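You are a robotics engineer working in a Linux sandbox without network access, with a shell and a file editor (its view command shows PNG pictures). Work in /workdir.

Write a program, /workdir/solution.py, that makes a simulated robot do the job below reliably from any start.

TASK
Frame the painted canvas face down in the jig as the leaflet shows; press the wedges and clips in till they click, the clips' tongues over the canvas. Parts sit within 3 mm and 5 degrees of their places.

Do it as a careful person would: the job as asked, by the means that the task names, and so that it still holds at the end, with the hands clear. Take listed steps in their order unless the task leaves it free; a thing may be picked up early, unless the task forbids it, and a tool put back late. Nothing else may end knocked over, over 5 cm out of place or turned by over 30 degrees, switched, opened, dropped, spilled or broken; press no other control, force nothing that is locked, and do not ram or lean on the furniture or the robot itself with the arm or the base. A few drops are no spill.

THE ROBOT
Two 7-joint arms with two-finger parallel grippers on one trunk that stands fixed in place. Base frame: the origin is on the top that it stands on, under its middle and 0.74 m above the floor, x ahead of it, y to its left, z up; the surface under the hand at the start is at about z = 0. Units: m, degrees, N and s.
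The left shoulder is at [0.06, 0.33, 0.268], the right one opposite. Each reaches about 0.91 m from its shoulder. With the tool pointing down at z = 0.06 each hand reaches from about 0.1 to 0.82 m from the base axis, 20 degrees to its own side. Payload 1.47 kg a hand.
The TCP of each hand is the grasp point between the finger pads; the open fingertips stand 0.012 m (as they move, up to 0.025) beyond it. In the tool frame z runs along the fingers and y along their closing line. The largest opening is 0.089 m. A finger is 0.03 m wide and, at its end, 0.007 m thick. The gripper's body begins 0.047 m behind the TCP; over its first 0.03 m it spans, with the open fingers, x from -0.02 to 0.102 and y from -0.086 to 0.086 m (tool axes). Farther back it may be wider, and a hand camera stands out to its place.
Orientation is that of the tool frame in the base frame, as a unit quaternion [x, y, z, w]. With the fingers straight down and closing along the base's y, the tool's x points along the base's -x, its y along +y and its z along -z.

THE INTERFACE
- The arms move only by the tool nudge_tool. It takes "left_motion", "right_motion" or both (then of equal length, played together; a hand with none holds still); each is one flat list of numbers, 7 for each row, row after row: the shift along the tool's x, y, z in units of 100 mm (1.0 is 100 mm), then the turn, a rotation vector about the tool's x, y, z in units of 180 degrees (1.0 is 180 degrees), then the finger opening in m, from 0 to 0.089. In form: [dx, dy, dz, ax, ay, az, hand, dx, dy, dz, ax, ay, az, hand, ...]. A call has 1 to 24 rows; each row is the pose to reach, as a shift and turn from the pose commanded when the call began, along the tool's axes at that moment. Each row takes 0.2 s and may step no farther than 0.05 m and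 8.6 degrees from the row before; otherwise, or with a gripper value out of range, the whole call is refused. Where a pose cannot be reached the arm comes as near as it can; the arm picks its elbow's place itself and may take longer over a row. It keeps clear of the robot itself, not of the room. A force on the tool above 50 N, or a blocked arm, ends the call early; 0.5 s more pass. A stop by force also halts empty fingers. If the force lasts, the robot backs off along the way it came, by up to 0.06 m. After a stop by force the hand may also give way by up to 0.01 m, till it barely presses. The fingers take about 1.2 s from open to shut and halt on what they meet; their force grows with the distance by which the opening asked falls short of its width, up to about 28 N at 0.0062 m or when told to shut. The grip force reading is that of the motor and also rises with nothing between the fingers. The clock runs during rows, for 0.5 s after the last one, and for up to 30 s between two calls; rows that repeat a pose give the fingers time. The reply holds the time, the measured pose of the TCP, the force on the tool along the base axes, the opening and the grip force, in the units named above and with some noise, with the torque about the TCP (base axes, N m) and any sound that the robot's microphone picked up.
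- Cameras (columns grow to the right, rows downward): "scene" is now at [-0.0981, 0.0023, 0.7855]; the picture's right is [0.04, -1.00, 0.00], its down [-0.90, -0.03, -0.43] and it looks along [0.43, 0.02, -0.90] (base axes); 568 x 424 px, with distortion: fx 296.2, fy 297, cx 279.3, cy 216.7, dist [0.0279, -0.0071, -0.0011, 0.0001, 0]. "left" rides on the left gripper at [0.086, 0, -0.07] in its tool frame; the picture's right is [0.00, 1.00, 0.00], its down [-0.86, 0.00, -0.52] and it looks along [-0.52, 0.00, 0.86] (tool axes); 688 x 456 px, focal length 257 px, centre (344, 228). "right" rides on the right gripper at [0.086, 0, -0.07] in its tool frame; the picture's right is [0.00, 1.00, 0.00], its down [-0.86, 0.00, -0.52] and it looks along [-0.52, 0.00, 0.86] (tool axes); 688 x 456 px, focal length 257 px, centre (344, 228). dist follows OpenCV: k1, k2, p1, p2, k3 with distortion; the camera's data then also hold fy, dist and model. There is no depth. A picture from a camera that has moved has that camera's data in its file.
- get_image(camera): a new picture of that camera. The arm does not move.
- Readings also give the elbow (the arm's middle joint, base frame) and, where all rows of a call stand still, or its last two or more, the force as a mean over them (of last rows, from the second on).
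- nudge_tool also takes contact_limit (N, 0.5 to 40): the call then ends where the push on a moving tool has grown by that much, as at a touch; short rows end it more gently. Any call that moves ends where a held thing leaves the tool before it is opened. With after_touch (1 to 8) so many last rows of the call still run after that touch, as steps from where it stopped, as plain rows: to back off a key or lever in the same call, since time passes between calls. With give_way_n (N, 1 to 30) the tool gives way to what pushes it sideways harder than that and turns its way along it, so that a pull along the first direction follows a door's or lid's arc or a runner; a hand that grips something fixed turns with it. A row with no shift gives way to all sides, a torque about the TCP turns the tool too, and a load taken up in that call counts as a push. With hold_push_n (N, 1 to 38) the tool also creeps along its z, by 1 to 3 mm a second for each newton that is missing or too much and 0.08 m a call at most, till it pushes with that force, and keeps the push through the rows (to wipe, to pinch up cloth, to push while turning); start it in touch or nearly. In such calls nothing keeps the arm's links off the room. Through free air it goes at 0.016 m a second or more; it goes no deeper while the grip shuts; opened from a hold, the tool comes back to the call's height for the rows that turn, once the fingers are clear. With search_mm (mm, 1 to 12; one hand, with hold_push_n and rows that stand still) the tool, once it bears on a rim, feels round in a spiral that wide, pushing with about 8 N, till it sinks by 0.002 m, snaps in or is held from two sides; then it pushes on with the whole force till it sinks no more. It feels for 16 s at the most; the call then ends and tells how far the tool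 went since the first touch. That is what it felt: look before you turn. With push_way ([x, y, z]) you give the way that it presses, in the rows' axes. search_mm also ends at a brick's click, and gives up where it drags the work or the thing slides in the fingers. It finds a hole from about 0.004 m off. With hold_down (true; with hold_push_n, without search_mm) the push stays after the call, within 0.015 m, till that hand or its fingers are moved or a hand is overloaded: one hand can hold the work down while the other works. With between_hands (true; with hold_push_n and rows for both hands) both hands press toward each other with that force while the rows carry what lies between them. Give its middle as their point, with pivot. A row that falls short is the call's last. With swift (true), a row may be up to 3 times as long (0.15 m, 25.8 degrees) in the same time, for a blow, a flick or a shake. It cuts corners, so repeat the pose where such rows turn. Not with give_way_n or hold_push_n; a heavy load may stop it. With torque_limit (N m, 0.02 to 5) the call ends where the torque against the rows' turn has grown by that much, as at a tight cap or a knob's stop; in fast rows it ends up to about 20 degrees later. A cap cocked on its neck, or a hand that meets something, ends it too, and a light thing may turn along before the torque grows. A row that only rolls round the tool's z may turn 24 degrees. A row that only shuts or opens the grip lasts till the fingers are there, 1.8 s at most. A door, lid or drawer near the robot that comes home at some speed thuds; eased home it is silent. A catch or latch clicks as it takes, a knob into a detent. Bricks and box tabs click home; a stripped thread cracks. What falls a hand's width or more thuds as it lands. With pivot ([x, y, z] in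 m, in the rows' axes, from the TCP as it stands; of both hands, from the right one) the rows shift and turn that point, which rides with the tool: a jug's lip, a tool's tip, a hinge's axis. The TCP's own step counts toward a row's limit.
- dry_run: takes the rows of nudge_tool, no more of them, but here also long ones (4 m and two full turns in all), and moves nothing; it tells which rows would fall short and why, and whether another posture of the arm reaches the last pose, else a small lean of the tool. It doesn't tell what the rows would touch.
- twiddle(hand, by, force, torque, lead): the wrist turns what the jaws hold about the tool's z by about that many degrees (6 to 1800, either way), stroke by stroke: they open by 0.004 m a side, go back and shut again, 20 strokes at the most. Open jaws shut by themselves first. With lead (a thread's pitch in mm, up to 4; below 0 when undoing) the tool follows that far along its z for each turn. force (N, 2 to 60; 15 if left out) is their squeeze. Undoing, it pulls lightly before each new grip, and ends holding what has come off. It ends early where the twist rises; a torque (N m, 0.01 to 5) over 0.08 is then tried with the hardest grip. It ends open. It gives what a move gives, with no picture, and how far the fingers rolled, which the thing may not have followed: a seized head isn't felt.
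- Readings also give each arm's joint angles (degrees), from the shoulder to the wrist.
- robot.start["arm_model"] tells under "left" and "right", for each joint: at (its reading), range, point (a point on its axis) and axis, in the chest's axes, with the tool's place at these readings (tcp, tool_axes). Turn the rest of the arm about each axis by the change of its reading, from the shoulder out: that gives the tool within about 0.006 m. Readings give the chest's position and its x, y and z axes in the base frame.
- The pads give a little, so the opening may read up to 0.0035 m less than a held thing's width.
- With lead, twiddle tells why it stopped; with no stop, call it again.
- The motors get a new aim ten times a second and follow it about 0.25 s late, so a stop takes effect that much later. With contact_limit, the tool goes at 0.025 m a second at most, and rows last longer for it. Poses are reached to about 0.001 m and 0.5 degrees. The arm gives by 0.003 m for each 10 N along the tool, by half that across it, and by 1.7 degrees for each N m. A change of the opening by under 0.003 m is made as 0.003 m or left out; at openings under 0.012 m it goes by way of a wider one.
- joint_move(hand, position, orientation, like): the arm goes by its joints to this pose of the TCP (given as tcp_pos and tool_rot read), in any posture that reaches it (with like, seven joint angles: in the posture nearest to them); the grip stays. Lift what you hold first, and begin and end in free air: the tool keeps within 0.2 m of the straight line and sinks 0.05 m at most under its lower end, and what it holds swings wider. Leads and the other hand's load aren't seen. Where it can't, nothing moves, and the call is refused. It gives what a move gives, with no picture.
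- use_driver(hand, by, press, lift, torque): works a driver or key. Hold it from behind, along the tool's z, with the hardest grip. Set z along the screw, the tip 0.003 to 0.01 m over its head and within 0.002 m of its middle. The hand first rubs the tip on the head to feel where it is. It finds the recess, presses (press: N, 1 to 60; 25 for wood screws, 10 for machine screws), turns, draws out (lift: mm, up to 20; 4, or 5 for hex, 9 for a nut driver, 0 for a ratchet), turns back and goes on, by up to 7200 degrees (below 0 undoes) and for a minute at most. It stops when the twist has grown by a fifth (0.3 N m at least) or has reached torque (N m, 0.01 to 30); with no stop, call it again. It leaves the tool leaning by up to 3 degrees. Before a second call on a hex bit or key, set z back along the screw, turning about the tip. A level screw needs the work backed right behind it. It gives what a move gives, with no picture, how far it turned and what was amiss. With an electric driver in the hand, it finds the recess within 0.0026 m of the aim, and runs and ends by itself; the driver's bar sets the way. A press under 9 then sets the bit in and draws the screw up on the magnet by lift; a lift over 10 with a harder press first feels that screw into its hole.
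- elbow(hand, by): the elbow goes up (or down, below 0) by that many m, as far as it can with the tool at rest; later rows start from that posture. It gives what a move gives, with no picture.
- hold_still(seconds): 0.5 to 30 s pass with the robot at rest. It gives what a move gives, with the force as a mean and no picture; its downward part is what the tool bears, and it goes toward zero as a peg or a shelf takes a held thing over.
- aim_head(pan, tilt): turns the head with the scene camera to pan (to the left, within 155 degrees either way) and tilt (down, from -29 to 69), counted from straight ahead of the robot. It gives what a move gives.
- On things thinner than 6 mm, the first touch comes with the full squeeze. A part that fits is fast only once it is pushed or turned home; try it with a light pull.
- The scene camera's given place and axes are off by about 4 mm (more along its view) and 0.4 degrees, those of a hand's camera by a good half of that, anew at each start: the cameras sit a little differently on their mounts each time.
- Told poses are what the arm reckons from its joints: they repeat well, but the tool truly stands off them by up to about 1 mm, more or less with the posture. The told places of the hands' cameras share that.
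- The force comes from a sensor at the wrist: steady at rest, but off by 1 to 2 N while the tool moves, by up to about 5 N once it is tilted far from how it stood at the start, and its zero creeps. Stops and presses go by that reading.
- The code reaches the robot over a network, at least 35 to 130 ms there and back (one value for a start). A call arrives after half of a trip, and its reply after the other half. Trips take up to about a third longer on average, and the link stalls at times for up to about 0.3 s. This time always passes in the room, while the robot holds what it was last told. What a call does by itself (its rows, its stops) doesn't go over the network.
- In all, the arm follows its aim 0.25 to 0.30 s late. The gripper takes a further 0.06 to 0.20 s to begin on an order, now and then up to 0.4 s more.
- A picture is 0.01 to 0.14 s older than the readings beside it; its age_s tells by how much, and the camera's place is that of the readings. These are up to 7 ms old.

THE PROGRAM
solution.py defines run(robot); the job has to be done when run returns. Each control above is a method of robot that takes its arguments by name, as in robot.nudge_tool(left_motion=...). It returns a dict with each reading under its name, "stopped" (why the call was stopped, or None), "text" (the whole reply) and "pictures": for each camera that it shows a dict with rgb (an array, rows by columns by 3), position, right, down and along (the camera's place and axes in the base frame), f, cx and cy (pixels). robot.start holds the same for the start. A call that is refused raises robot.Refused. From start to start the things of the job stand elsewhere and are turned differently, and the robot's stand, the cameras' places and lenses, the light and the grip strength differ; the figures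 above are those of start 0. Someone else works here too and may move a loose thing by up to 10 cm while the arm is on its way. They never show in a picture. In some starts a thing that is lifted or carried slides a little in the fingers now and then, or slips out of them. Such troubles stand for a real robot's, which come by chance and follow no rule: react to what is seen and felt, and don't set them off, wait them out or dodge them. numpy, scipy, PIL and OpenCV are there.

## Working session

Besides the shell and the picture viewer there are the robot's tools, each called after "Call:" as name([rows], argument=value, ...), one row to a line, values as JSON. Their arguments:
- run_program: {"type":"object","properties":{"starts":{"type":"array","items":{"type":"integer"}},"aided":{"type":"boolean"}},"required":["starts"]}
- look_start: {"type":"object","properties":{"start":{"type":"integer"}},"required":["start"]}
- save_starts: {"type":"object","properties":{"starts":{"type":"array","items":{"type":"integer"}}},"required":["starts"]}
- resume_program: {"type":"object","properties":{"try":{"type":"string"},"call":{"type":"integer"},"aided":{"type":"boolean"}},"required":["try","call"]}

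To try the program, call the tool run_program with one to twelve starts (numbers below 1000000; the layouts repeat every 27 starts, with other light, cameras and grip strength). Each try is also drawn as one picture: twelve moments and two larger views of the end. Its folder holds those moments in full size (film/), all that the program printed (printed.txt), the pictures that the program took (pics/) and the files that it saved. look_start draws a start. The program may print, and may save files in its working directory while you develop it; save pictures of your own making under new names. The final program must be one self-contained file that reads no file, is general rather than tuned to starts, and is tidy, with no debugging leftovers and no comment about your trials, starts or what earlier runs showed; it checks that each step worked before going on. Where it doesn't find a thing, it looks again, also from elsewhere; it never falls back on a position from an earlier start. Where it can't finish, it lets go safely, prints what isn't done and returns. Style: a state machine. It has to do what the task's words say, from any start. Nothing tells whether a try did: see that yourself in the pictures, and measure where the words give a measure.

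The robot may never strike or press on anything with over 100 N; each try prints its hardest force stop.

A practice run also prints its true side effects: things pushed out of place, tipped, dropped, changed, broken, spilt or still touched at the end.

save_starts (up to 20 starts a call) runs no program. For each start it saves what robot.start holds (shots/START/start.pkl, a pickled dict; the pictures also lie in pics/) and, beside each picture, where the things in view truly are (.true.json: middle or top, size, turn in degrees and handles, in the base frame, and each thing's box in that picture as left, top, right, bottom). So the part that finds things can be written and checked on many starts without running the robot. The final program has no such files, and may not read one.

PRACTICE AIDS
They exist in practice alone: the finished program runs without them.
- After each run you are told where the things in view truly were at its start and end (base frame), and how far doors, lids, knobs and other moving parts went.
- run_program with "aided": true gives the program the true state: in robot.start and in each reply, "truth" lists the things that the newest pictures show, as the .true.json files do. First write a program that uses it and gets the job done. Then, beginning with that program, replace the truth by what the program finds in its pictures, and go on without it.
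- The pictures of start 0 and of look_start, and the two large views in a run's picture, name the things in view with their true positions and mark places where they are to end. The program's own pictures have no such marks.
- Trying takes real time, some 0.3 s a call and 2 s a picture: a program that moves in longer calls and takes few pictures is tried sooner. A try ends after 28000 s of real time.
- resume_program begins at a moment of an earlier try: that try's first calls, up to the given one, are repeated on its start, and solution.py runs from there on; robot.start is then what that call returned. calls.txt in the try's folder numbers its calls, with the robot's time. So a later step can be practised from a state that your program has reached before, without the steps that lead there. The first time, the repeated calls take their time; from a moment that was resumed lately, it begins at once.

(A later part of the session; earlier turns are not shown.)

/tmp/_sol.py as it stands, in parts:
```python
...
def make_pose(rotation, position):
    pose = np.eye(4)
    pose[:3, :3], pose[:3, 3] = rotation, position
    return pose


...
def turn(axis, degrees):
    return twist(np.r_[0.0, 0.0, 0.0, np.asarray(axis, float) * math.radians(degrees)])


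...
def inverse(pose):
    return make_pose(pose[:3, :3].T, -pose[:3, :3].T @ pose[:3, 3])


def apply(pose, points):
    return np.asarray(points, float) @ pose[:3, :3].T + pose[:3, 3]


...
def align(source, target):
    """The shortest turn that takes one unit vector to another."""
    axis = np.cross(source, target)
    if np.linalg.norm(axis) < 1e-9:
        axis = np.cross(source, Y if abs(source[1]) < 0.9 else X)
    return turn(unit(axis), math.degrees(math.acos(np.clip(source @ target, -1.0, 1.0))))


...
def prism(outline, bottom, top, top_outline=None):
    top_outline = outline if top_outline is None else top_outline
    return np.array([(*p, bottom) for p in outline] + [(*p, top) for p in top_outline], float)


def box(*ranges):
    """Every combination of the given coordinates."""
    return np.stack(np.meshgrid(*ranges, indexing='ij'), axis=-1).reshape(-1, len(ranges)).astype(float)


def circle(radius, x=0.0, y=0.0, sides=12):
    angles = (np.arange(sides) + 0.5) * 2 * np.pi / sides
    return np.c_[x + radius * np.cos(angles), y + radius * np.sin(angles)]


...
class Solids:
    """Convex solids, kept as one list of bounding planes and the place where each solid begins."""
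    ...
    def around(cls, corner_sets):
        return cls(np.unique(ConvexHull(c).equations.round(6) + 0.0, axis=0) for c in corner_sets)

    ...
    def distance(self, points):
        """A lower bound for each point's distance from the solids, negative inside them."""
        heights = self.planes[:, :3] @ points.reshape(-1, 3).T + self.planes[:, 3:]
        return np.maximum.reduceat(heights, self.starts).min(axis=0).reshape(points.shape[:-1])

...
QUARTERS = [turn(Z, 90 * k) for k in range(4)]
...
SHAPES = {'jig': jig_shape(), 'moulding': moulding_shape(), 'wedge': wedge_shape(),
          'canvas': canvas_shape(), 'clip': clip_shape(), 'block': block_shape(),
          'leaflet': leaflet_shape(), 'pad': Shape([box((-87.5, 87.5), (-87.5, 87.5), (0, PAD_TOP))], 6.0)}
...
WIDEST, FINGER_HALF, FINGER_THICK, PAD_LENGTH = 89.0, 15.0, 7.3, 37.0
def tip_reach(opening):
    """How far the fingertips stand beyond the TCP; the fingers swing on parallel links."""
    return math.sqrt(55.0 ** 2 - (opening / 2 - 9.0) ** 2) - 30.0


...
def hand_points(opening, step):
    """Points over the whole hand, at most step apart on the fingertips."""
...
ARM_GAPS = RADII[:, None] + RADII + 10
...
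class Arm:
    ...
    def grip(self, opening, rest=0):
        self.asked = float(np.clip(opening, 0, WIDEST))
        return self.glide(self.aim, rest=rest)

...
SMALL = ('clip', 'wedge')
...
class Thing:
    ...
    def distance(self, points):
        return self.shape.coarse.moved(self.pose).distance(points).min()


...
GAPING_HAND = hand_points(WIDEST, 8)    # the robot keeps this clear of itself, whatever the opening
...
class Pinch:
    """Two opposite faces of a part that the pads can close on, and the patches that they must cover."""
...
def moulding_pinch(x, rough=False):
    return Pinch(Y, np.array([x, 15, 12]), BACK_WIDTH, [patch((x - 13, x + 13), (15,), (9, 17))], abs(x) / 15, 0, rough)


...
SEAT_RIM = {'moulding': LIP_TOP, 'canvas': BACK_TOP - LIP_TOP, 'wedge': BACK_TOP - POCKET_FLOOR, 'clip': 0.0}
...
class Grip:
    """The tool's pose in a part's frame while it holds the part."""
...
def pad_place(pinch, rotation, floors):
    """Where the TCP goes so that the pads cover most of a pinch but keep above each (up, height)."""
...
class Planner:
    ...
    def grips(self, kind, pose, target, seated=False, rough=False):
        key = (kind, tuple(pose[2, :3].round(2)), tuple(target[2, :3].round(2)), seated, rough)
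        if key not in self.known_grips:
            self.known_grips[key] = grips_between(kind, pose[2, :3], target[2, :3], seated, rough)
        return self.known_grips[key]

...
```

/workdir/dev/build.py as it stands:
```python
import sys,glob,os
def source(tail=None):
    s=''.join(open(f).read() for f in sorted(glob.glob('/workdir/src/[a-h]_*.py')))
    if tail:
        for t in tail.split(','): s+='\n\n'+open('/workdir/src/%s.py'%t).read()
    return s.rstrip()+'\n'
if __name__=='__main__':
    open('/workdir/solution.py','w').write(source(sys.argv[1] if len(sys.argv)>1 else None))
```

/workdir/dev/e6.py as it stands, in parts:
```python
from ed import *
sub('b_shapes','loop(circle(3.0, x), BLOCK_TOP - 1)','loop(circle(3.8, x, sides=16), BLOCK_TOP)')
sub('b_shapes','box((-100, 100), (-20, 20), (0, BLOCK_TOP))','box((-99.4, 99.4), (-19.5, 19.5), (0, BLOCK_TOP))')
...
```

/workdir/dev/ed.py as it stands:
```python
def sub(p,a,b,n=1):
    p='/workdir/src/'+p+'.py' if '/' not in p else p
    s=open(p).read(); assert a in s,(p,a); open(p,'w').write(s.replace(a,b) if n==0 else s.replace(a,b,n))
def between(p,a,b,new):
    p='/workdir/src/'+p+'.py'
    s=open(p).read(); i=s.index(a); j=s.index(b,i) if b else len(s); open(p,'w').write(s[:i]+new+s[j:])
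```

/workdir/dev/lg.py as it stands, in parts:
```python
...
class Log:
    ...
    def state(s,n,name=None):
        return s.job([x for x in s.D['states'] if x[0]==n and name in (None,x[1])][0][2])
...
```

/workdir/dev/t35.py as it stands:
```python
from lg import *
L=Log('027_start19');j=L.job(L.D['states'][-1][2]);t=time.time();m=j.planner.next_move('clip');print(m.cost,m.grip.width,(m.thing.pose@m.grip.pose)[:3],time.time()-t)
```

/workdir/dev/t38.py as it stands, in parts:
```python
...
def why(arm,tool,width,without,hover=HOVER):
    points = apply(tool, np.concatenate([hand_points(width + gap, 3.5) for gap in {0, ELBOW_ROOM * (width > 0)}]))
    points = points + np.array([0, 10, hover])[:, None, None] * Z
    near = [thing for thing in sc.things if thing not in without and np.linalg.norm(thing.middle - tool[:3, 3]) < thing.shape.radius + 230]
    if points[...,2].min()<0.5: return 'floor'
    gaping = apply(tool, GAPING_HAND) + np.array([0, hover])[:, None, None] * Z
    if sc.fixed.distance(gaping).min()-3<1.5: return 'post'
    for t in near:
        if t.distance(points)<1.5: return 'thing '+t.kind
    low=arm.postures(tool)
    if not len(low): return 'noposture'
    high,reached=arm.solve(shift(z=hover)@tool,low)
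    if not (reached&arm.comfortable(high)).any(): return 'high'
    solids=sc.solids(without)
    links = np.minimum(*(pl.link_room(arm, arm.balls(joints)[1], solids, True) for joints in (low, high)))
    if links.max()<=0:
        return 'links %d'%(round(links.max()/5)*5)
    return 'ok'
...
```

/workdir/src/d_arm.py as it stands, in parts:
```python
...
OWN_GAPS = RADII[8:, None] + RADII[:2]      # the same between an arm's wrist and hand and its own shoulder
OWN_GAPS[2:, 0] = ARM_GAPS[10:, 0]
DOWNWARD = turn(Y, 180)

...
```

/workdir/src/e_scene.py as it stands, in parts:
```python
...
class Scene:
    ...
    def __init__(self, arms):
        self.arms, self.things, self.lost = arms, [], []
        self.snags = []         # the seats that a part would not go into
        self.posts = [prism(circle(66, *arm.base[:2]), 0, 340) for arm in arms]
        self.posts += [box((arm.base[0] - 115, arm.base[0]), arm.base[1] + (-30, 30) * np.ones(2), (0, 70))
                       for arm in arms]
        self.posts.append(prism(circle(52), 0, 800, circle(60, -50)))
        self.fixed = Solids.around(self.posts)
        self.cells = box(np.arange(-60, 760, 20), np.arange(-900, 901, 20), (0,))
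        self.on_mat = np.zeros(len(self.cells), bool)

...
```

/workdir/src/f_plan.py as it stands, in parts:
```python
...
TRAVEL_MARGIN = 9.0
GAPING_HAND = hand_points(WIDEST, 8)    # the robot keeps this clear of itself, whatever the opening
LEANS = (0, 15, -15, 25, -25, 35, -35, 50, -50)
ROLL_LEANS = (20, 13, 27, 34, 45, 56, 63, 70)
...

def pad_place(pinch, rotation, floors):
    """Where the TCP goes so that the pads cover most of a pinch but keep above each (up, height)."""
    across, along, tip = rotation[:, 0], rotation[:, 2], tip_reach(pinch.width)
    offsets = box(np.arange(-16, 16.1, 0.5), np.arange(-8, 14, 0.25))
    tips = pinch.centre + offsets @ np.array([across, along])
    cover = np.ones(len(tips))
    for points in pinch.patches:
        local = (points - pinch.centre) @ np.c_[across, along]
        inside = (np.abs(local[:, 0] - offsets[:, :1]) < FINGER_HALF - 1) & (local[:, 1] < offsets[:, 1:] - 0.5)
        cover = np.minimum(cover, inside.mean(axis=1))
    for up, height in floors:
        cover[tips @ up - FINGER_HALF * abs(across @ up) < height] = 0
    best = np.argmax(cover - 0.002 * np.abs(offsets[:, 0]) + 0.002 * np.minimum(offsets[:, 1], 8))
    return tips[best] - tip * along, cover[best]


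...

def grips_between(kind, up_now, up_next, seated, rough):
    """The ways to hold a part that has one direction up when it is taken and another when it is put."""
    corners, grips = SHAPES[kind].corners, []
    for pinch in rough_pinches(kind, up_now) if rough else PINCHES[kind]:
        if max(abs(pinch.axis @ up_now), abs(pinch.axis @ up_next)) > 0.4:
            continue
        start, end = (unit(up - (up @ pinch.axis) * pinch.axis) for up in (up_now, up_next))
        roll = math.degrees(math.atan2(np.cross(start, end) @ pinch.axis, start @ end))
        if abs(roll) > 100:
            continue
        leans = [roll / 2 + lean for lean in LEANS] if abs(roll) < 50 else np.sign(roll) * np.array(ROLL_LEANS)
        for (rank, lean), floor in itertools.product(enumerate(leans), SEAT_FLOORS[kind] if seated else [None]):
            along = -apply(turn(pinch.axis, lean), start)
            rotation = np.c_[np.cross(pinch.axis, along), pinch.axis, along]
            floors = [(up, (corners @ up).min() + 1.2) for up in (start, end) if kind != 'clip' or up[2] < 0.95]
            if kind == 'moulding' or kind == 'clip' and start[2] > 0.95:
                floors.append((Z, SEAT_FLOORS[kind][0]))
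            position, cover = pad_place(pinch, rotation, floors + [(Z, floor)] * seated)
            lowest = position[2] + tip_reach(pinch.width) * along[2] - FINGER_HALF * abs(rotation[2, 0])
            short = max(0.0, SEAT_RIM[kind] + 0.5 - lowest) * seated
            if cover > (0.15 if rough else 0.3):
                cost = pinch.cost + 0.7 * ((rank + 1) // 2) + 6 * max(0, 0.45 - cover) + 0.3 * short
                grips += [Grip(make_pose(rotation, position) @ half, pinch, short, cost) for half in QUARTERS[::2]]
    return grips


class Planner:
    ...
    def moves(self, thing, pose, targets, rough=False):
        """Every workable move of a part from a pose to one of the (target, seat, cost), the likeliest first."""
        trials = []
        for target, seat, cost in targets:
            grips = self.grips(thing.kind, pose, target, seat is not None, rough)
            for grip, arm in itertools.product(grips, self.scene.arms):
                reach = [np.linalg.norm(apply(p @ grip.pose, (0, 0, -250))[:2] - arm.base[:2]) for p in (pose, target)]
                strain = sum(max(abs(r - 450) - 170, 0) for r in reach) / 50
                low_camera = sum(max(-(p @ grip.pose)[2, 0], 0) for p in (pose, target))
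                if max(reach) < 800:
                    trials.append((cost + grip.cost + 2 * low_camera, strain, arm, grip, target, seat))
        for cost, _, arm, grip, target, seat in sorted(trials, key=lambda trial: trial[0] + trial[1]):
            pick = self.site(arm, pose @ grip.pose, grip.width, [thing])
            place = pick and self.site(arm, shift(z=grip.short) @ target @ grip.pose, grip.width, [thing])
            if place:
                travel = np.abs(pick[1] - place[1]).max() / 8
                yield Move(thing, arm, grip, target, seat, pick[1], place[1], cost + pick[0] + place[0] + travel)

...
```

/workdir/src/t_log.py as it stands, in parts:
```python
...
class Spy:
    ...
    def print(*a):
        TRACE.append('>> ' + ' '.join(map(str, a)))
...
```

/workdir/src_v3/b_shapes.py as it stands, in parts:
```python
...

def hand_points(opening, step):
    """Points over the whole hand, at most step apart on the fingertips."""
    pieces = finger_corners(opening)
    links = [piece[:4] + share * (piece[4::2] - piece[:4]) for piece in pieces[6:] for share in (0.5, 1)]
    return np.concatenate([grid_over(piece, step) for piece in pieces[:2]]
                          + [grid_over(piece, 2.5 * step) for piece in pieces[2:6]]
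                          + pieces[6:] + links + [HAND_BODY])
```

```bash
cd /workdir; cat src/a_geom.py; cat dev/ed.py
```

```text
"""Frame the painted canvas face down in the jig: mouldings, wedges, canvas, clips.

Lengths are in mm, angles in degrees unless noted, and poses are 4x4 matrices in the base frame.
Everything is found with the two hand cameras, by fitting the edges of solid models to their
pictures. The job itself is the state machine in the class Job, at the end of the file.
"""
import contextlib
import heapq
import itertools
import math
from dataclasses import dataclass

import cv2
import numpy as np
from numpy.lib.stride_tricks import sliding_window_view
from scipy.spatial import ConvexHull
from scipy.spatial.transform import Rotation

X, Y, Z = np.eye(3)


class Trouble(Exception):
    """A step did not go as planned; the job lets go, looks again and tries anew."""


# ------------------------------------------------------------------ rigid motions

def make_pose(rotation, position):
    pose = np.eye(4)
    pose[:3, :3], pose[:3, 3] = rotation, position
    return pose


def shift(x=0.0, y=0.0, z=0.0):
    return make_pose(np.eye(3), (x, y, z))


def turn(axis, degrees):
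    return twist(np.r_[0.0, 0.0, 0.0, np.asarray(axis, float) * math.radians(degrees)])


def twist(six):
    """The pose given by a shift and a rotation vector in radians."""
    return make_pose(cv2.Rodrigues(np.array(six[3:], float))[0], six[:3])


def untwist(pose):
    return np.r_[pose[:3, 3], Rotation.from_matrix(pose[:3, :3]).as_rotvec()]


def inverse(pose):
    return make_pose(pose[:3, :3].T, -pose[:3, :3].T @ pose[:3, 3])


def apply(pose, points):
    return np.asarray(points, float) @ pose[:3, :3].T + pose[:3, 3]


def apply_many(poses, points):
    return points @ poses[:, :3, :3].transpose(0, 2, 1) + poses[:, None, :3, 3]


def unit(vectors):
    return vectors / np.maximum(np.linalg.norm(vectors, axis=-1, keepdims=True), 1e-12)


def align(source, target):
    """The shortest turn that takes one unit vector to another."""
    axis = np.cross(source, target)
    if np.linalg.norm(axis) < 1e-9:
        axis = np.cross(source, Y if abs(source[1]) < 0.9 else X)
    return turn(unit(axis), math.degrees(math.acos(np.clip(source @ target, -1.0, 1.0))))


def mean_pose(poses):
    """The mean of poses that lie close together."""
    return poses[0] @ twist(np.mean([untwist(inverse(poses[0]) @ pose) for pose in poses], axis=0))


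def apart(first, second):
    """The distance and the angle between two poses."""
    gap = untwist(inverse(first) @ second)
    return np.linalg.norm(gap[:3]), math.degrees(np.linalg.norm(gap[3:]))


# ------------------------------------------------------------------ convex solids

def prism(outline, bottom, top, top_outline=None):
    top_outline = outline if top_outline is None else top_outline
    return np.array([(*p, bottom) for p in outline] + [(*p, top) for p in top_outline], float)


def box(*ranges):
    """Every combination of the given coordinates."""
    return np.stack(np.meshgrid(*ranges, indexing='ij'), axis=-1).reshape(-1, len(ranges)).astype(float)


def circle(radius, x=0.0, y=0.0, sides=12):
    angles = (np.arange(sides) + 0.5) * 2 * np.pi / sides
    return np.c_[x + radius * np.cos(angles), y + radius * np.sin(angles)]


def loop(outline, z):
    """The segments of a closed level line."""
    corners = np.c_[np.asarray(outline, float), np.full(len(outline), z)]
    return list(zip(corners, np.roll(corners, -1, axis=0)))


class Solids:
    """Convex solids, kept as one list of bounding planes and the place where each solid begins."""

    def __init__(self, faces):
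        self.faces = list(faces)
        self.planes = np.concatenate(self.faces)
        self.starts = np.cumsum([0] + [len(planes) for planes in self.faces[:-1]])

    @classmethod
    def around(cls, corner_sets):
        return cls(np.unique(ConvexHull(c).equations.round(6) + 0.0, axis=0) for c in corner_sets)

    @classmethod
    def joined(cls, groups):
        return cls(planes for group in groups for planes in group.faces)

    def moved(self, pose):
        back = inverse(pose)
        return Solids(planes @ back for planes in self.faces)

    def distance(self, points):
        """A lower bound for each point's distance from the solids, negative inside them."""
        heights = self.planes[:, :3] @ points.reshape(-1, 3).T + self.planes[:, 3:]
        return np.maximum.reduceat(heights, self.starts).min(axis=0).reshape(points.shape[:-1])

    def hide(self, points, eye, skin=0.03):
        """Whether a solid, shrunk by skin, lies between each point and the eye."""
        depth = -(self.planes[:, :3] @ points.T + self.planes[:, 3:] + skin)
        slope = self.planes[:, :3] @ (eye - points).T
        share = depth / np.where(np.abs(slope) < 1e-9, 1e-9, slope)
        enter = np.maximum.reduceat(np.where(slope <= -1e-9, share, 0.0), self.starts)
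        leave = np.minimum.reduceat(np.where(slope > -1e-9, share, 1.0), self.starts)
        return (np.minimum(leave, 1.0) > np.maximum(enter, 0.0)).any(axis=0)


class Shape:
    """A union of convex solids with sample points along its edges and over its faces."""

    def __init__(self, corner_sets, step, lines=(), coarse=None):
        self.corner_sets = [np.asarray(corners, float) for corners in corner_sets]
        self.corners, self.step, self.lines = np.concatenate(self.corner_sets), step, lines
        self.middle = (self.corners.min(axis=0) + self.corners.max(axis=0)) / 2
        self.radius = np.linalg.norm(self.corners - self.middle, axis=1).max()
        self.solids = Solids.around(self.corner_sets)
        self.coarse = self.solids if coarse is None else Solids.around(coarse)
        hulls = [ConvexHull(corners) for corners in self.corner_sets]
        self._sample_edges(hulls, lines, step)
        self._sample_faces(hulls, 1.5 * step)

    def squeezed(self, pose, share):
        """This shape at a pose, squeezed along y to a share of its width."""
        corner_sets, lines = ([apply(pose, points) * (1, share, 1) for points in group]
                              for group in (self.corner_sets, self.lines))
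        return Shape(corner_sets, self.step, lines)

    def edges_seen(self, eye, every=1):
        """The edge points that an eye sees, and which of them lie where the surface turns away."""
        facing = (self.sides[:, ::every] * (eye - self.points[::every])).sum(axis=2) > 0
        outline = facing[0] != facing[1]
        seen = outline | ~self.rounded[::every]
        seen[seen] = ~self.solids.hide(self.points[::every][seen], eye)
        return np.flatnonzero(seen) * every, outline[seen]

    def _sample_edges(self, hulls, lines, step):
        edges = [(a, b, np.zeros(3), np.zeros(3)) for a, b in lines]
        for hull in hulls:
            normals = hull.equations[:, :3]
            for i, neighbours in enumerate(hull.neighbors):
                for j in neighbours:
                    if j > i and normals[i] @ normals[j] < 0.9999:
                        a, b = hull.points[np.intersect1d(hull.simplices[i], hull.simplices[j])]
                        edges.append((a, b, normals[i], normals[j]))
        rows = []
        for a, b, first, second in edges:
            length = np.linalg.norm(b - a)
            count = max(int(length / step), int(length > 0.7))
            rows += [(a + (b - a) * (k + 0.5) / count, (b - a) / length, first, second)
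                     for k in range(count)]
        points, tangents, first, second = np.array(rows).transpose(1, 0, 2)
        # Where solids only join, exactly half or all of a small ring around the edge is inside.
        u = unit(np.cross(tangents, (0.31, 0.53, 0.79)))
        v = np.cross(tangents, u)
        ring = np.array([points + 0.1 * (c * u + s * v) for c, s in circle(1.0, sides=36)])
        inside = (self.solids.distance(ring) < 0).sum(axis=0)
        real = ((np.abs(inside - 18) > 1) & (inside < 35)) | ~first.any(axis=1)
        self.points, self.tangents = points[real], tangents[real]
        self.sides = np.stack([first[real], second[real]])
        self.rounded = (self.sides[0] * self.sides[1]).sum(axis=1) > 0.8

    def _sample_faces(self, hulls, step):
        random = np.random.default_rng(0)
        points, normals = [], []
        for hull in hulls:
            for triangle, plane in zip(hull.points[hull.simplices], hull.equations):
                area = np.linalg.norm(np.cross(*(triangle[1:] - triangle[0]))) / 2
                count = int(area / step ** 2 + random.random())
                points.append(random.dirichlet(np.ones(3), count) @ triangle)
                normals.append(np.tile(plane[:3], (count, 1)))
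        points, normals = np.concatenate(points), np.concatenate(normals)
        outside = self.solids.distance(points + 0.1 * normals) > 0
        self.skin, self.skin_normals = points[outside], normals[outside]


def sub(p,a,b,n=1):
    p='/workdir/src/'+p+'.py' if '/' not in p else p
    s=open(p).read(); assert a in s,(p,a); open(p,'w').write(s.replace(a,b) if n==0 else s.replace(a,b,n))
def between(p,a,b,new):
    p='/workdir/src/'+p+'.py'
    s=open(p).read(); i=s.index(a); j=s.index(b,i) if b else len(s); open(p,'w').write(s[:i]+new+s[j:])
```

```bash
cd /workdir/dev; cp -r ../src ../src_v4; python3 - <<'E'
from ed import *
sub('d_arm','''OWN_GAPS[2:, 0] = ARM_GAPS[10:, 0]
''','''OWN_GAPS[-2, 0] = 205
''')
sub('e_scene','''        self.fixed = Solids.around(self.posts)
''','''        # The robot keeps its fingers well away from the feet of its arms.
        self.fixed = Solids.around(self.posts + [prism(circle(80, *arm.base[:2]), 0, 95) for arm in arms])
''')
sub('f_plan','''GAPING_HAND = hand_points(WIDEST, 8)    # the robot keeps this clear of itself, whatever the opening
''','')
sub('f_plan','''        gaping = apply(tool, GAPING_HAND) + np.array([0, hover])[:, None, None] * Z
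        room = min([self.scene.fixed.distance(gaping).min() - 3]
''','''        room = min([self.scene.fixed.distance(points).min() - 3]
''')
sub('f_plan','LEANS = (0, 15, -15, 25, -25, 35, -35, 50, -50)','LEANS = (0, 15, -15, 25, -25, 35, -35, 50, -50, 60, -60)')
between('f_plan','def pad_place(','def grips_between','''def pad_places(pinch, rotation, floors):
    """Where the TCP goes so that the pads cover most of a pinch but keep above each (up, height), and that share.

    A rough pinch is also taken off the middle of the pads, which spares a neighbour on the other side.
    """
    across, along, tip = rotation[:, 0], rotation[:, 2], tip_reach(pinch.width)
    offsets = box(np.arange(-20, 20.1, 0.5), np.arange(-8, 14, 0.25))
    tips = pinch.centre + offsets @ np.array([across, along])
    cover = np.ones(len(tips))
    for points in pinch.patches:
        local = (points - pinch.centre) @ np.c_[across, along]
        inside = (np.abs(local[:, 0] - offsets[:, :1]) < FINGER_HALF - 1) & (local[:, 1] < offsets[:, 1:] - 0.5)
        cover = np.minimum(cover, inside.mean(axis=1))
    for up, height in floors:
        cover[tips @ up - FINGER_HALF * abs(across @ up) < height] = 0
    merit = cover - 0.002 * np.abs(offsets[:, 0]) + 0.002 * np.minimum(offsets[:, 1], 8)
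    for allowed in [offsets[:, 0] == side for side in range(-20, 21, 5)] if pinch.rough else [np.abs(offsets[:, 0]) <= 16]:
        best = np.argmax(merit + 2 * allowed)
        yield tips[best] - tip * along, cover[best]


def rough_pinches(kind, up):
    """Pinches that serve only to move a part aside: near a moulding's ends, across a small part anyhow."""
    shape = SHAPES[kind]
    if kind == 'moulding':
        yield from (moulding_pinch(x, rough=True) for x in (0, -45, 45, -60, 60))
    for heading in range(0, 180, 20) if kind in SMALL else ():
        frame = align(Z, up) @ turn(Z, heading)
        corners = apply(inverse(frame), shape.corners)
        middle, width = (corners.min(axis=0) + corners.max(axis=0)) / 2, np.ptp(corners[:, 0])
        yield Pinch(frame[:3, 0], apply(frame, middle), width, [shape.skin[::9]], 0.0, width - 6, True)


''')
between('f_plan','            position, cover = pad_place(','    return grips','''            for position, cover in pad_places(pinch, rotation, floors + [(Z, floor)] * seated):
                lowest = position[2] + tip_reach(pinch.width) * along[2] - FINGER_HALF * abs(rotation[2, 0])
                short = max(0.0, SEAT_RIM[kind] + 0.5 - lowest) * seated
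                if cover > 0.3:
                    cost = pinch.cost + 0.7 * ((rank + 1) // 2) + 6 * max(0, 0.45 + 0.4 * rough - cover) + 0.3 * short
                    grips += [Grip(make_pose(rotation, position) @ half, pinch, short, cost) for half in QUARTERS[::2]]
''')
between('f_plan','            for grip, arm in itertools.product(grips, self.scene.arms):\n                reach','        for cost, _, arm, grip','''            tools = np.array([pose, target])[:, None] @ np.reshape([grip.pose for grip in grips], (-1, 4, 4))
            low_camera = np.maximum(-tools[..., 2, 0], 0).sum(axis=0)
            for arm in self.scene.arms:
                reach = np.linalg.norm(tools[..., :2, 3] - 250 * tools[..., :2, 2] - arm.base[:2], axis=-1)
                strain = np.maximum(np.abs(reach - 450) - 170, 0).sum(axis=0) / 50
                trials += [(cost + grips[k].cost + 2 * low_camera[k], strain[k], arm, grips[k], target, seat)
                           for k in np.flatnonzero(reach.max(axis=0) < 800)]
''')
sub('b_shapes','def hand_points(opening, step):','@functools.lru_cache(maxsize=200)\ndef hand_points(opening, step):')
sub('a_geom','import heapq','import functools\nimport heapq')
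E
sed -i 's/gaping = .*$/pass/; s/sc.fixed.distance(gaping)/sc.fixed.distance(points)/' t38.py
python3 t38.py 4 126 263 | tail -4; python3 t38.py 23 163 351 | tail -4; time python3 t35.py; time python3 p2.py 4 23 19 15
```

```text
False left [((0, 'post'), 4), ((15, 'post'), 8), ((25, 'post'), 8), ((35, 'post'), 4), ((50, 'floor'), 2), ((50, 'post'), 2), ((60, 'floor'), 2), ((60, 'post'), 2)]
False right [((0, 'post'), 4), ((15, 'post'), 8), ((25, 'post'), 8), ((35, 'post'), 4), ((50, 'floor'), 2), ((50, 'post'), 2), ((60, 'floor'), 2), ((60, 'post'), 2)]
True left [((0, 'post'), 128), ((15, 'noposture'), 4), ((15, 'post'), 212), ((25, 'high'), 2), ((25, 'post'), 178), ((35, 'post'), 139), ((35, 'thing moulding'), 1), ((50, 'floor'), 53), ((50, 'high'), 1), ((50, 'post'), 52), ((60, 'floor'), 36), ((60, 'post'), 36)]
True right [((0, 'post'), 128), ((15, 'links -40'), 4), ((15, 'post'), 212), ((25, 'links -20'), 2), ((25, 'post'), 178), ((35, 'post'), 139), ((35, 'thing moulding'), 1), ((50, 'floor'), 53), ((50, 'links -35'), 1), ((50, 'post'), 52), ((60, 'floor'), 36), ((60, 'post'), 36)]
False left [((0, 'post'), 4), ((15, 'post'), 8), ((25, 'post'), 8), ((35, 'post'), 4), ((50, 'floor'), 2), ((50, 'post'), 2), ((60, 'floor'), 2), ((60, 'post'), 2)]
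False right [((0, 'post'), 4), ((15, 'post'), 8), ((25, 'post'), 8), ((35, 'post'), 4), ((50, 'floor'), 2), ((50, 'post'), 2), ((60, 'floor'), 2), ((60, 'post'), 2)]
True left [((0, 'post'), 128), ((15, 'noposture'), 14), ((15, 'post'), 202), ((25, 'high'), 1), ((25, 'links -10'), 1), ((25, 'links -35'), 1), ((25, 'links 0'), 1), ((25, 'ok'), 5), ((25, 'post'), 171), ((35, 'ok'), 1), ((35, 'post'), 133), ((35, 'thing block'), 6), ((50, 'floor'), 53), ((50, 'high'), 4), ((50, 'post'), 49), ((60, 'floor'), 36), ((60, 'high'), 1), ((60, 'ok'), 3), ((60, 'post'), 32)]
True right [((0, 'post'), 128), ((15, 'high'), 1), ((15, 'links -30'), 1), ((15, 'links -35'), 3), ((15, 'links -40'), 4), ((15, 'noposture'), 5), ((15, 'post'), 202), ((25, 'links -10'), 1), ((25, 'links -15'), 1), ((25, 'links -20'), 1), ((25, 'noposture'), 6), ((25, 'post'), 171), ((35, 'noposture'), 1), ((35, 'post'), 133), ((35, 'thing block'), 6), ((50, 'floor'), 53), ((50, 'links -35'), 1), ((50, 'noposture'), 3), ((50, 'post'), 49), ((60, 'floor'), 36), ((60, 'noposture'), 4), ((60, 'post'), 32)]
6.969921509640087 35.36802499462058 [[  0.97  -0.24  -0.   421.97]
 [ -0.24  -0.97   0.   364.04]
 [ -0.    -0.    -1.    25.56]] 1.8316543102264404
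4  |we(85, 35) n0 lmat w12 l15,15 c6 |we(126, 263) n0 lmat w22 l35,35 ROUGH c12 T23/93
23  |we(163, 351) n0 lmat w24 l60,60 ROUGH c9 |cl(616, 238) n0 lmat w36 l0,0 c10 |cl(96, 130) n0 lmat w36 l15,15 c15 T13/86
19 ['clip'] STUCK moulding [array([  88., -211.])] T6/21
15 ['clip'] |we(81, 101) n0 lmat w12 l15,15 c10 |we(340, -20) n0 lwe w22 l25,25 c6 |cl(162, 59) n0 lmat w36 l0,0 c9 |cl(284, -49) n0 rmat w34 l0,0 ROUGH c3 |cl(90, 163) n0 rmat w30 l15,15 ROUGH c6 T4/42
real	0m2.497s
user	0m4.337s
sys	0m0.075s

real	2m17.122s
user	4m26.730s
sys	0m2.889s
```

```bash
cd /workdir/dev; python3 t38.py 19 88 -211; cat > t44.py <<'E'
from lg import *
L=Log('027_start19');j=L.state(106,'approach');m=j.move;tool=m.thing.pose@m.grip.pose
print(m.thing.pose[:3],m.grip.pose[:3],m.grip.pinch.centre)
for w in (30,39):
    p=apply(tool,hand_points(w,3.5));r=np.linalg.norm((p-m.arm.base)[:,:2],axis=1);k=np.argsort(r)[:3];print(r[k],p[k,2],hand_points(w,3.5)[k])
E
python3 t44.py
```

```text
moulding [  88.   -211.      8.62] [ 0.96 -0.29  0.  ]
[('moulding', array([ 359., -226.])), ('jig', array([255., -50.]))]
[[-175.  175.]
 [-116.  118.]
 [-175.  175.]
 [  -3.  181.]
 [-175.  175.]
 [ -95.  178.]
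 [-175.  175.]]
False left [((0, 'post'), 6), ((15, 'post'), 12), ((25, 'post'), 12)]
False right [((0, 'post'), 6), ((15, 'post'), 12), ((25, 'post'), 12)]
True left [((0, 'links -50'), 1), ((0, 'post'), 69), ((15, 'links -25'), 1), ((15, 'links -30'), 2), ((15, 'links -35'), 3), ((15, 'post'), 94), ((25, 'links -20'), 2), ((25, 'links -25'), 3), ((25, 'links -30'), 1), ((25, 'links -65'), 1), ((25, 'links -70'), 3), ((25, 'post'), 50)]
True right [((0, 'noposture'), 1), ((0, 'post'), 69), ((15, 'noposture'), 6), ((15, 'post'), 94), ((25, 'high'), 9), ((25, 'noposture'), 1), ((25, 'post'), 50)]
[[   0.95    0.3     0.     82.39]
 [  -0.3     0.95    0.   -227.92]
 [   0.     -0.      1.      0.  ]] [[-0.64  0.   -0.77 49.35]
 [ 0.    1.    0.   15.  ]
 [ 0.77  0.   -0.64 35.79]] [42 15 12]
[71.99 74.61 75.97] [144.14 153.78 125.45] [[102.  -48.  -47. ]
 [102.  -48.  -62. ]
 [ 77.6 -48.  -47. ]]
[71.99 74.61 75.97] [144.14 153.78 125.45] [[102.  -48.  -47. ]
 [102.  -48.  -62. ]
 [ 77.6 -48.  -47. ]]
```

```bash
cd /workdir/dev; python3 - <<'E'
from ed import *
sub('f_plan','if cover > 0.3:','if cover > (0.15 if rough else 0.3):')
E
python3 t38.py 19 88 -211 | tail -2;  time python3 p2.py 19 0 1 2 3 5 6 7 8 9 10 11 12 13 14 16 17 18 20 21 22 24 26 4
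```

```text
True left [((0, 'links -50'), 2), ((0, 'post'), 88), ((15, 'links -20'), 1), ((15, 'links -25'), 1), ((15, 'links -30'), 3), ((15, 'links -35'), 4), ((15, 'post'), 131), ((25, 'links -20'), 4), ((25, 'links -25'), 5), ((25, 'links -30'), 1), ((25, 'links -60'), 1), ((25, 'links -65'), 1), ((25, 'links -70'), 5), ((25, 'post'), 83), ((35, 'links -15'), 1), ((35, 'links -20'), 2), ((35, 'links -25'), 3), ((35, 'links -30'), 4), ((35, 'links -50'), 2), ((35, 'links -55'), 3), ((35, 'links -60'), 3), ((35, 'links -65'), 4), ((35, 'post'), 55), ((35, 'thing moulding'), 3), ((50, 'floor'), 40), ((50, 'links -20'), 1), ((50, 'links -25'), 1), ((50, 'links -30'), 3), ((50, 'links -35'), 3), ((50, 'links -40'), 3), ((50, 'links -45'), 3), ((50, 'links -50'), 1), ((50, 'links -55'), 1), ((50, 'post'), 24), ((60, 'floor'), 30), ((60, 'links -15'), 3), ((60, 'links -20'), 1), ((60, 'links -25'), 3), ((60, 'links -30'), 3), ((60, 'links -35'), 1), ((60, 'links -45'), 1), ((60, 'links -5'), 1), ((60, 'post'), 17)]
True right [((0, 'noposture'), 2), ((0, 'post'), 88), ((15, 'noposture'), 9), ((15, 'post'), 131), ((25, 'high'), 16), ((25, 'noposture'), 1), ((25, 'post'), 83), ((35, 'links -25'), 2), ((35, 'links -30'), 3), ((35, 'links -35'), 3), ((35, 'links -40'), 4), ((35, 'ok'), 10), ((35, 'post'), 55), ((35, 'thing moulding'), 3), ((50, 'floor'), 40), ((50, 'high'), 8), ((50, 'links -25'), 1), ((50, 'links -30'), 1), ((50, 'noposture'), 6), ((50, 'post'), 24), ((60, 'floor'), 30), ((60, 'high'), 5), ((60, 'links 0'), 1), ((60, 'ok'), 7), ((60, 'post'), 17)]
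19 ['clip'] |mo(88, -211) n0 rmat w30 l60,60 ROUGH c14 |we(78, 67) n0 lwe w22 l50,50 c8 |cl(412, 369) n0 lbl w36 l20,70 c9 |cl(250, 302) n0 rmat w36 l15,15 c10 |cl(25, 170) n0 lmat w30 l15,15 ROUGH c8 T31/131multiprocessing.pool.RemoteTraceback: 
"""
Traceback (most recent call last):
  File "/workdir/dev/p2.py", line 5, in one
    sc=layout(k);pl=Planner(sc);t0=time.time();out='%d %s'%(k,sc.missing() or '')
  File "/workdir/dev/p1.py", line 8, in layout
    b=sc.one('block').pose[:3,3];sc.things.append(Thing('jig',shift(b[0]-45,b[1]-420),1))
      ^^^^^^^^^^^^^^^^^^^^
AttributeError: 'NoneType' object has no attribute 'pose'
"""

The above exception was the direct cause of the following exception:

Traceback (most recent call last):
  File "/workdir/dev/p2.py", line 28, in <module>
    for o in mp.Pool(2).imap(one,map(int,sys.argv[1:])): print(o,flush=True)
             ~~~~~~~~~~~~~~~^^^^^^^^^^^^^^^^^^^^^^^^^^^
AttributeError: 'NoneType' object has no attribute 'pose'

real	2m12.717s
user	4m17.998s
sys	0m3.801s
```

```bash
cd /workdir/dev; python3 build.py t_log,t_x
```

```text
(no output)
```

Call:
run_program(starts=[4,23,19,15,0,2], aided=true)

```text
start 4: the program ran to its end; ended at 878 s after 480 calls; force stops 0; side effects: none; picture: runs/031_start4/film.png
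truly, at the start (base frame, m): frame molding middle [0.355, 0.099, 0.009], turned -180.0 degrees; frame molding middle [0.208, 0.182, 0.009], turned -178.0 degrees; frame molding middle [0.269, -0.292, 0.009], turned -5.0 degrees; frame molding middle [0.342, -0.358, 0.009], turned -1.0 degrees; painted canvas middle [0.424, -0.512, 0.013], turned -92.0 degrees; corner wedge middle [0.126, 0.263, 0.008], turned 2.0 degrees; canvas clip middle [0.163, 0.073, 0.008], turned 65.0 degrees; corner wedge middle [0.469, -0.032, 0.008], turned 143.0 degrees; canvas clip middle [0.356, 0.175, 0.008], turned -59.0 degrees; corner wedge middle [0.085, 0.035, 0.008], turned -30.0 degrees; canvas clip middle [0.514, 0.181, 0.008], turned -27.0 degrees; corner wedge middle [0.412, 0.45, 0.008], turned 107.0 degrees; canvas clip middle [0.419, 0.196, 0.008], turned 65.0 degrees; clip block middle [0.35, 0.32, 0.007], turned -90.0 degrees; framing leaflet middle [0.607, -0.069, 0.133], turned -92.0 degrees
truly, at the end (base frame, m): frame molding middle [0.306, -0.013, 0.021], turned 180.0 degrees; frame molding middle [0.394, -0.101, 0.021], turned 90.0 degrees; frame molding middle [0.217, -0.101, 0.021], turned -90.0 degrees; frame molding middle [0.305, -0.189, 0.021], turned 0.0 degrees; painted canvas middle [0.305, -0.101, 0.028], turned -90.0 degrees; corner wedge middle [0.216, -0.19, 0.027], turned 90.0 degrees; canvas clip middle [0.305, -0.182, 0.031], turned 0.0 degrees; corner wedge middle [0.394, -0.189, 0.027], turned -180.0 degrees; canvas clip middle [0.306, -0.019, 0.031], turned -180.0 degrees; corner wedge middle [0.217, -0.012, 0.027], turned 0.0 degrees; canvas clip middle [0.387, -0.101, 0.031], turned 90.0 degrees; corner wedge middle [0.394, -0.012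, 0.027], turned 90.0 degrees; canvas clip middle [0.223, -0.101, 0.031], turned -90.0 degrees; felt pad middle [0.425, -0.512, 0.002], turned -92.0 degrees; blue watercolor pan middle [0.335, 0.908, 0.008], turned -84.0 degrees; clip block middle [0.35, 0.32, 0.007], turned -90.0 degrees
Trouble: the clip is not in the fingers
calls 480 looks 80 cpu 90 troubles 1

start 23: the program ran to its end; ended at 1136 s after 610 calls; force stops 0; side effects: none; picture: runs/031_start23/film.png
truly, at the start (base frame, m): frame molding middle [0.318, 0.075, 0.009], turned -172.0 degrees; frame molding middle [0.323, 0.175, 0.009], turned -162.0 degrees; frame molding middle [0.315, -0.279, 0.009], turned -2.0 degrees; frame molding middle [0.336, -0.357, 0.009], turned 9.0 degrees; painted canvas middle [0.434, -0.528, 0.013], turned -125.0 degrees; corner wedge middle [0.163, 0.351, 0.008], turned -144.0 degrees; canvas clip middle [0.507, 0.369, 0.008], turned 162.0 degrees; corner wedge middle [0.51, 0.191, 0.008], turned -71.0 degrees; canvas clip middle [0.616, 0.238, 0.008], turned -115.0 degrees; corner wedge middle [0.463, 0.16, 0.008], turned -58.0 degrees; canvas clip middle [0.459, 0.07, 0.008], turned 133.0 degrees; corner wedge middle [0.252, 0.26, 0.008], turned -23.0 degrees; canvas clip middle [0.096, 0.13, 0.008], turned 33.0 degrees; framing leaflet middle [0.596, -0.094, 0.133], turned -92.0 degrees; clip block middle [0.35, 0.32, 0.007], turned -90.0 degrees
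truly, at the end (base frame, m): frame molding middle [0.306, -0.012, 0.021], turned 180.0 degrees; frame molding middle [0.394, -0.101, 0.021], turned 90.0 degrees; frame molding middle [0.306, -0.189, 0.021], turned 0.0 degrees; frame molding middle [0.217, -0.1, 0.021], turned -90.0 degrees; painted canvas middle [0.306, -0.1, 0.028], turned 0.0 degrees; corner wedge middle [0.217, -0.189, 0.027], turned -91.0 degrees; canvas clip middle [0.306, -0.018, 0.031], turned -180.0 degrees; corner wedge middle [0.395, -0.189, 0.027], turned 179.0 degrees; canvas clip middle [0.223, -0.1, 0.031], turned -91.0 degrees; corner wedge middle [0.394, -0.012, 0.027], turned -90.0 degrees; canvas clip middle [0.387, -0.1, 0.031], turned 89.0 degrees; corner wedge middle [0.217, -0.011, 0.027], turned 0.0 degrees; canvas clip middle [0.306, -0.182, 0.031], turned -1.0 degrees; felt pad middle [0.434, -0.528, 0.002], turned -125.0 degrees; clip block middle [0.352, 0.322, 0.007], turned -90.0 degrees
Trouble: the canvas does not go into its seat
calls 610 looks 101 cpu 108 troubles 1

start 19: the program ran to its end; ended at 960 s after 513 calls; force stops 0; side effects: none; picture: runs/031_start19/film.png
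truly, at the start (base frame, m): frame molding middle [0.226, 0.137, 0.009], turned -178.0 degrees; frame molding middle [0.265, 0.208, 0.009], turned 180.0 degrees; frame molding middle [0.088, -0.211, 0.009], turned -17.0 degrees; frame molding middle [0.359, -0.226, 0.009], turned 1.0 degrees; painted canvas middle [0.361, -0.448, 0.013], turned -85.0 degrees; corner wedge middle [0.078, 0.067, 0.008], turned 10.0 degrees; canvas clip middle [0.025, 0.17, 0.008], turned -30.0 degrees; corner wedge middle [0.317, 0.293, 0.008], turned 79.0 degrees; canvas clip middle [0.412, 0.369, 0.008], turned -38.0 degrees; corner wedge middle [0.429, 0.276, 0.008], turned -96.0 degrees; canvas clip middle [0.25, 0.302, 0.008], turned 0.0 degrees; corner wedge middle [0.471, 0.334, 0.008], turned 145.0 degrees; framing leaflet middle [0.501, 0.023, 0.133], turned -91.0 degrees; clip block middle [0.3, 0.37, 0.007], turned -90.0 degrees
truly, at the end (base frame, m): frame molding middle [0.256, 0.038, 0.021], turned -180.0 degrees; frame molding middle [0.344, -0.051, 0.021], turned 90.0 degrees; frame molding middle [0.167, -0.051, 0.021], turned -90.0 degrees; frame molding middle [0.255, -0.139, 0.021], turned 0.0 degrees; painted canvas middle [0.255, -0.051, 0.028], turned 0.0 degrees; corner wedge middle [0.344, 0.038, 0.027], turned -90.0 degrees; canvas clip middle [0.256, 0.031, 0.031], turned -179.0 degrees; corner wedge middle [0.344, -0.139, 0.027], turned 0.0 degrees; canvas clip middle [0.337, -0.051, 0.031], turned 90.0 degrees; corner wedge middle [0.166, -0.14, 0.027], turned -90.0 degrees; canvas clip middle [0.174, -0.051, 0.031], turned -90.0 degrees; corner wedge middle [0.167, 0.038, 0.027], turned 0.0 degrees; canvas clip middle [0.255, -0.132, 0.031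], turned 0.0 degrees; felt pad middle [0.361, -0.447, 0.002], turned -85.0 degrees; clip block middle [0.303, 0.371, 0.007], turned -90.0 degrees
Trouble: no clear path for the left arm
calls 513 looks 84 cpu 125 troubles 1

start 15: the program ran to its end; ended at 888 s after 474 calls; force stops 0; side effects: none; picture: runs/031_start15/film.png
truly, at the start (base frame, m): frame molding middle [0.268, -0.01, 0.009], turned 178.0 degrees; frame molding middle [0.322, 0.074, 0.009], turned -175.0 degrees; frame molding middle [0.357, -0.371, 0.009], turned 7.0 degrees; frame molding middle [0.273, -0.472, 0.009], turned -16.0 degrees; painted canvas middle [0.289, -0.653, 0.013], turned -82.0 degrees; corner wedge middle [0.081, 0.101, 0.008], turned 107.0 degrees; corner wedge middle [0.4, 0.314, 0.008], turned -156.0 degrees; canvas clip middle [0.284, -0.049, 0.008], turned 7.0 degrees; corner wedge middle [0.204, 0.191, 0.008], turned -7.0 degrees; canvas clip middle [0.09, 0.163, 0.008], turned -97.0 degrees; corner wedge middle [0.444, -0.005, 0.008], turned 76.0 degrees; canvas clip middle [0.162, 0.059, 0.008], turned 53.0 degrees; framing leaflet middle [0.6, -0.195, 0.133], turned -93.0 degrees; clip block middle [0.35, 0.22, 0.007], turned -90.0 degrees; felt pad middle [0.289, -0.653, 0.002], turned -82.0 degrees
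truly, at the end (base frame, m): frame molding middle [0.306, -0.112, 0.021], turned -180.0 degrees; frame molding middle [0.306, -0.289, 0.021], turned 0.0 degrees; frame molding middle [0.394, -0.2, 0.021], turned 90.0 degrees; frame molding middle [0.217, -0.201, 0.021], turned -90.0 degrees; painted canvas middle [0.305, -0.201, 0.028], turned -90.0 degrees; corner wedge middle [0.395, -0.289, 0.027], turned 0.0 degrees; canvas clip middle [0.224, -0.201, 0.031], turned -90.0 degrees; corner wedge middle [0.217, -0.111, 0.027], turned -180.0 degrees; canvas clip middle [0.306, -0.282, 0.031], turned 0.0 degrees; corner wedge middle [0.217, -0.29, 0.027], turned 90.0 degrees; canvas clip middle [0.387, -0.2, 0.031], turned 90.0 degrees; corner wedge middle [0.394, -0.111, 0.027], turned 90.0 degrees; canvas clip middle [0.306, -0.118, 0.031], turned -179.0 degrees; felt pad middle [0.289, -0.653, 0.002], turned -82.0 degrees; brush rest middle [0.415, 0.85, 0.007], turned -90.0 degrees

calls 474 looks 78 cpu 125 troubles 0

start 0: the program ran to its end; ended at 478 s after 277 calls; force stops 0; side effects: none; picture: runs/031_start0/film.png
truly, at the start (base frame, m): 
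truly, at the end (base frame, m): 
Trouble: the wedge is not in the fingers
Trouble: the wedge is not in the fingers
calls 277 looks 62 cpu 59 troubles 2

start 2: the program ran to its end; ended at 814 s after 437 calls; force stops 0; side effects: none; picture: runs/031_start2/film.png
truly, at the start (base frame, m): 
truly, at the end (base frame, m): frame molding middle [0.305, -0.012, 0.021], turned -180.0 degrees; frame molding middle [0.394, -0.1, 0.021], turned 90.0 degrees; frame molding middle [0.306, -0.189, 0.021], turned 0.0 degrees; frame molding middle [0.217, -0.101, 0.021], turned -90.0 degrees; painted canvas middle [0.306, -0.1, 0.028], turned -90.0 degrees; corner wedge middle [0.216, -0.012, 0.027], turned 179.0 degrees; canvas clip middle [0.306, -0.182, 0.031], turned 0.0 degrees; corner wedge middle [0.217, -0.19, 0.027], turned 91.0 degrees; canvas clip middle [0.306, -0.019, 0.031], turned -180.0 degrees; corner wedge middle [0.395, -0.189, 0.027], turned 180.0 degrees; canvas clip middle [0.387, -0.1, 0.031], turned 90.0 degrees; corner wedge middle [0.394, -0.011, 0.027], turned 90.0 degrees; canvas clip middle [0.224, -0.1, 0.031], turned -89.0 degrees; felt pad middle [0.223, -0.547, 0.002], turned -108.0 degrees; blue watercolor pan middle [0.335, 0.908, 0.008], turned -84.0 degrees; clip block middle [0.354, 0.317, 0.007], turned -90.0 degrees
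Trouble: the wedge is not in the fingers
calls 437 looks 73 cpu 79 troubles 1
```

```bash
cd /workdir/dev; ./ts.sh '031*'
```

```text
031_start0  |47 mo(248,169)>mo2 r c0.0 |64 mo(238,-177)>mo0 l c0.0 |84 mo(308,240)>mo1 r c0.1 |104 mo(319,-263)>mo3 l c0.2 |124 we(392,298)>we1 l12 c0.9 !wedge is not in the fingers |133 we(463,486)>we0 l12 c1.0 |156 we(398,500)>we1 l12 c1.0 |179 we(344,274)>we3 l12 c1.1 |201 we(102,237)>mat l15 c10.2 |221 we(321,-180)>we2 r12 c0.9 !wedge is not in the fingers S24
031_start15  S3 |51 mo(269,-10)>mo1 r c0.0 |69 mo(357,-371)>mo0 r c0.1 |86 mo(322,74)>mo3 l c0.4 |105 mo(274,-473)>mo2 r c7.3 |131 we(443,-4)>we0 r12 c0.9 |153 we(399,312)>we1 l12 c1.0 |176 we(81,101)>we3 l12 c3.8 |206 we(204,190)>we2 l22 c6.0 |228 ca(288,-652)>ca0 r c0.2 |245 cl(162,59)>bl0 l36 c4.3 |265 cl(282,220)>cl1 r16 c0.1 |289 cl(89,162)>mat r36 c10.4 |303 cl(320,-0)>bl0 r36 c4.0 |322 cl(276,229)>cl0 r16 c0.6 f2.1 f-2.2 t1 |352 cl(283,-48)>mat r36 c8.5 |366 cl(320,0)>bl0 r36 c4.5 |384 cl(276,227)>cl3 r16 c1.1 |408 cl(96,3)>mat l36 c13.7 |424 cl(300,0)>bl0 r36 c5.5 |445 cl(280,223)>cl2 l16 c2.1 
031_start19  |48 mo(226,137)>mo2 r c0.0 |65 mo(359,-225)>mo0 l c0.1 t1 t2 t3 |102 mo(264,209)>mo1 r c0.1 |122 mo(88,-211)>mat r c14.4 |140 mo(140,-559)>mo3 r c1.7 t1 |164 we(470,334)>we2 l12 c1.0 |189 we(316,294)>we0 l12 c1.4 |211 we(429,276)>we3 l22 c6.5 |237 we(78,67)>we1 r22 c7.8 |243 we(76,68)>mat r12 c7.1 |259 we(261,120)>we1 r12 c0.9 |281 ca(361,-447)>ca0 r c0.2 |298 cl(238,434)>bl0 l36 c8.1 |318 cl(216,372)>cl0 l16 c3.4 |342 cl(25,170)>bl0 l36 c10.7 !>> Trouble: no clear path for the left arm |344 cl(25,170)>bl2 l36 c8.1 |366 cl(340,376)>cl2 l16 c0.4 |388 cl(250,303)>mat r36 c9.9 |405 cl(280,140)>bl2 r36 c4.0 |423 cl(339,374)>cl3 l16 c0.5 |447 cl(414,369)>mat l35 c6.7 |463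 cl(281,147)>bl2 r36 c4.1 |483 cl(338,374)>cl1 l16 c0.6 
031_start2  |46 mo(252,84)>mo2 r c0.0 |63 mo(285,-283)>mo0 l c0.1 |83 mo(314,158)>mo1 r c0.1 |103 mo(371,-391)>mo3 r c0.4 |120 we(569,183)>we1 l12 c0.9 |145 we(361,223)>we2 l12 c1.0 |167 we(522,287)>we0 l12 c1.0 !wedge is not in the fingers |176 we(489,245)>we0 l12 c1.0 |199 we(197,328)>we3 l22 c7.4 |223 ca(225,-546)>ca0 r c0.2 t1 t2 t3 |250 cl(205,213)>bl1 r36 c4.8 |268 cl(334,320)>cl2 l16 c0.5 |292 cl(438,407)>bl0 l36 c5.7 |310 cl(281,326)>cl3 l16 c1.5 |332 cl(471,-28)>bl0 l36 c5.8 |350 cl(271,327)>cl1 r16 c0.9 |374 cl(157,271)>mat l23 c9.2 |390 cl(119,-39)>bl0 l36 c5.3 |408 cl(285,323)>cl0 r16 c1.1 
031_start23  S2 |50 mo(318,76)>mo2 l c0.0 t1 |76 mo(316,-278)>mo0 l c0.1 t1 t2 t3 t4 |114 mo(324,177)>mo1 r c0.2 t1 t2 t3 t4 t5 S3 |167 mo(336,-358)>mo3 r c0.8 t1 t2 t3 |201 we(463,161)>we1 r12 c1.0 |223 we(252,260)>we2 r12 c1.5 t1 t2 |255 we(510,189)>we0 r12 c1.2 |278 we(163,349)>mat l24 c8.7 |293 we(300,79)>we3 l22 c2.0 |316 ca(426,-524)>ca0 r c0.1 |321 ca(436,-528)>ca0 r c0.1 t1 t2 t3 t4 t5 t6 t7 t8 t9 t10 t11 !canvas does not go into its seat |380 ca(435,-528)>ca0 r c4.1 |396 cl(618,238)>bl0 l36 c5.5 |415 cl(282,325)>cl3 l16 c1.5 |437 cl(508,370)>bl0 l36 c5.7 |456 cl(282,324)>cl2 r16 c1.3 |480 cl(442,53)>mat r36 c8.4 |483 cl(458,71)>mat r36 c8.4 |497 cl(300,100)>bl1 r36 c4.3 |514 cl(335,321)>cl1 l16 c0.6 S1 |540 cl(96,130)>mat l36 c10.9 |554 cl(300,100)>bl1 r36 c4.4 |574 cl(335,322)>cl0 l16 c0.7 
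031_start4  |47 mo(355,98)>mo2 l c0.0 |65 mo(206,181)>mo1 r c0.1 |85 mo(343,-358)>mo0 r c0.4 |102 mo(269,-292)>mo3 l c0.7 |122 we(468,-33)>we0 l12 c1.0 |144 we(412,450)>we1 l12 c1.0 |167 we(86,36)>mat r12 c7.7 |184 we(300,80)>we2 l12 c0.9 |209 we(127,262)>mat l22 c11.1 |223 we(300,80)>we3 l22 c2.0 |245 ca(424,-512)>ca0 r c0.1 t1 t2 t3 |272 cl(355,173)>bl1 r36 c4.2 |290 cl(334,320)>cl2 l16 c0.5 |314 cl(418,195)>bl0 r36 c5.2 |335 cl(281,325)>cl3 l16 c1.5 |359 cl(163,73)>bl0 l36 c5.8 |377 cl(280,323)>cl0 l16 c1.6 |399 cl(514,181)>mat l21 c3.0 |414 cl(298,101)>bl0 r36 c5.1 !clip is not in the fingers |426 cl(326,149)>bl1 r36 c4.4 |444 cl(333,320)>cl1 l16 c0.7 t1 
```

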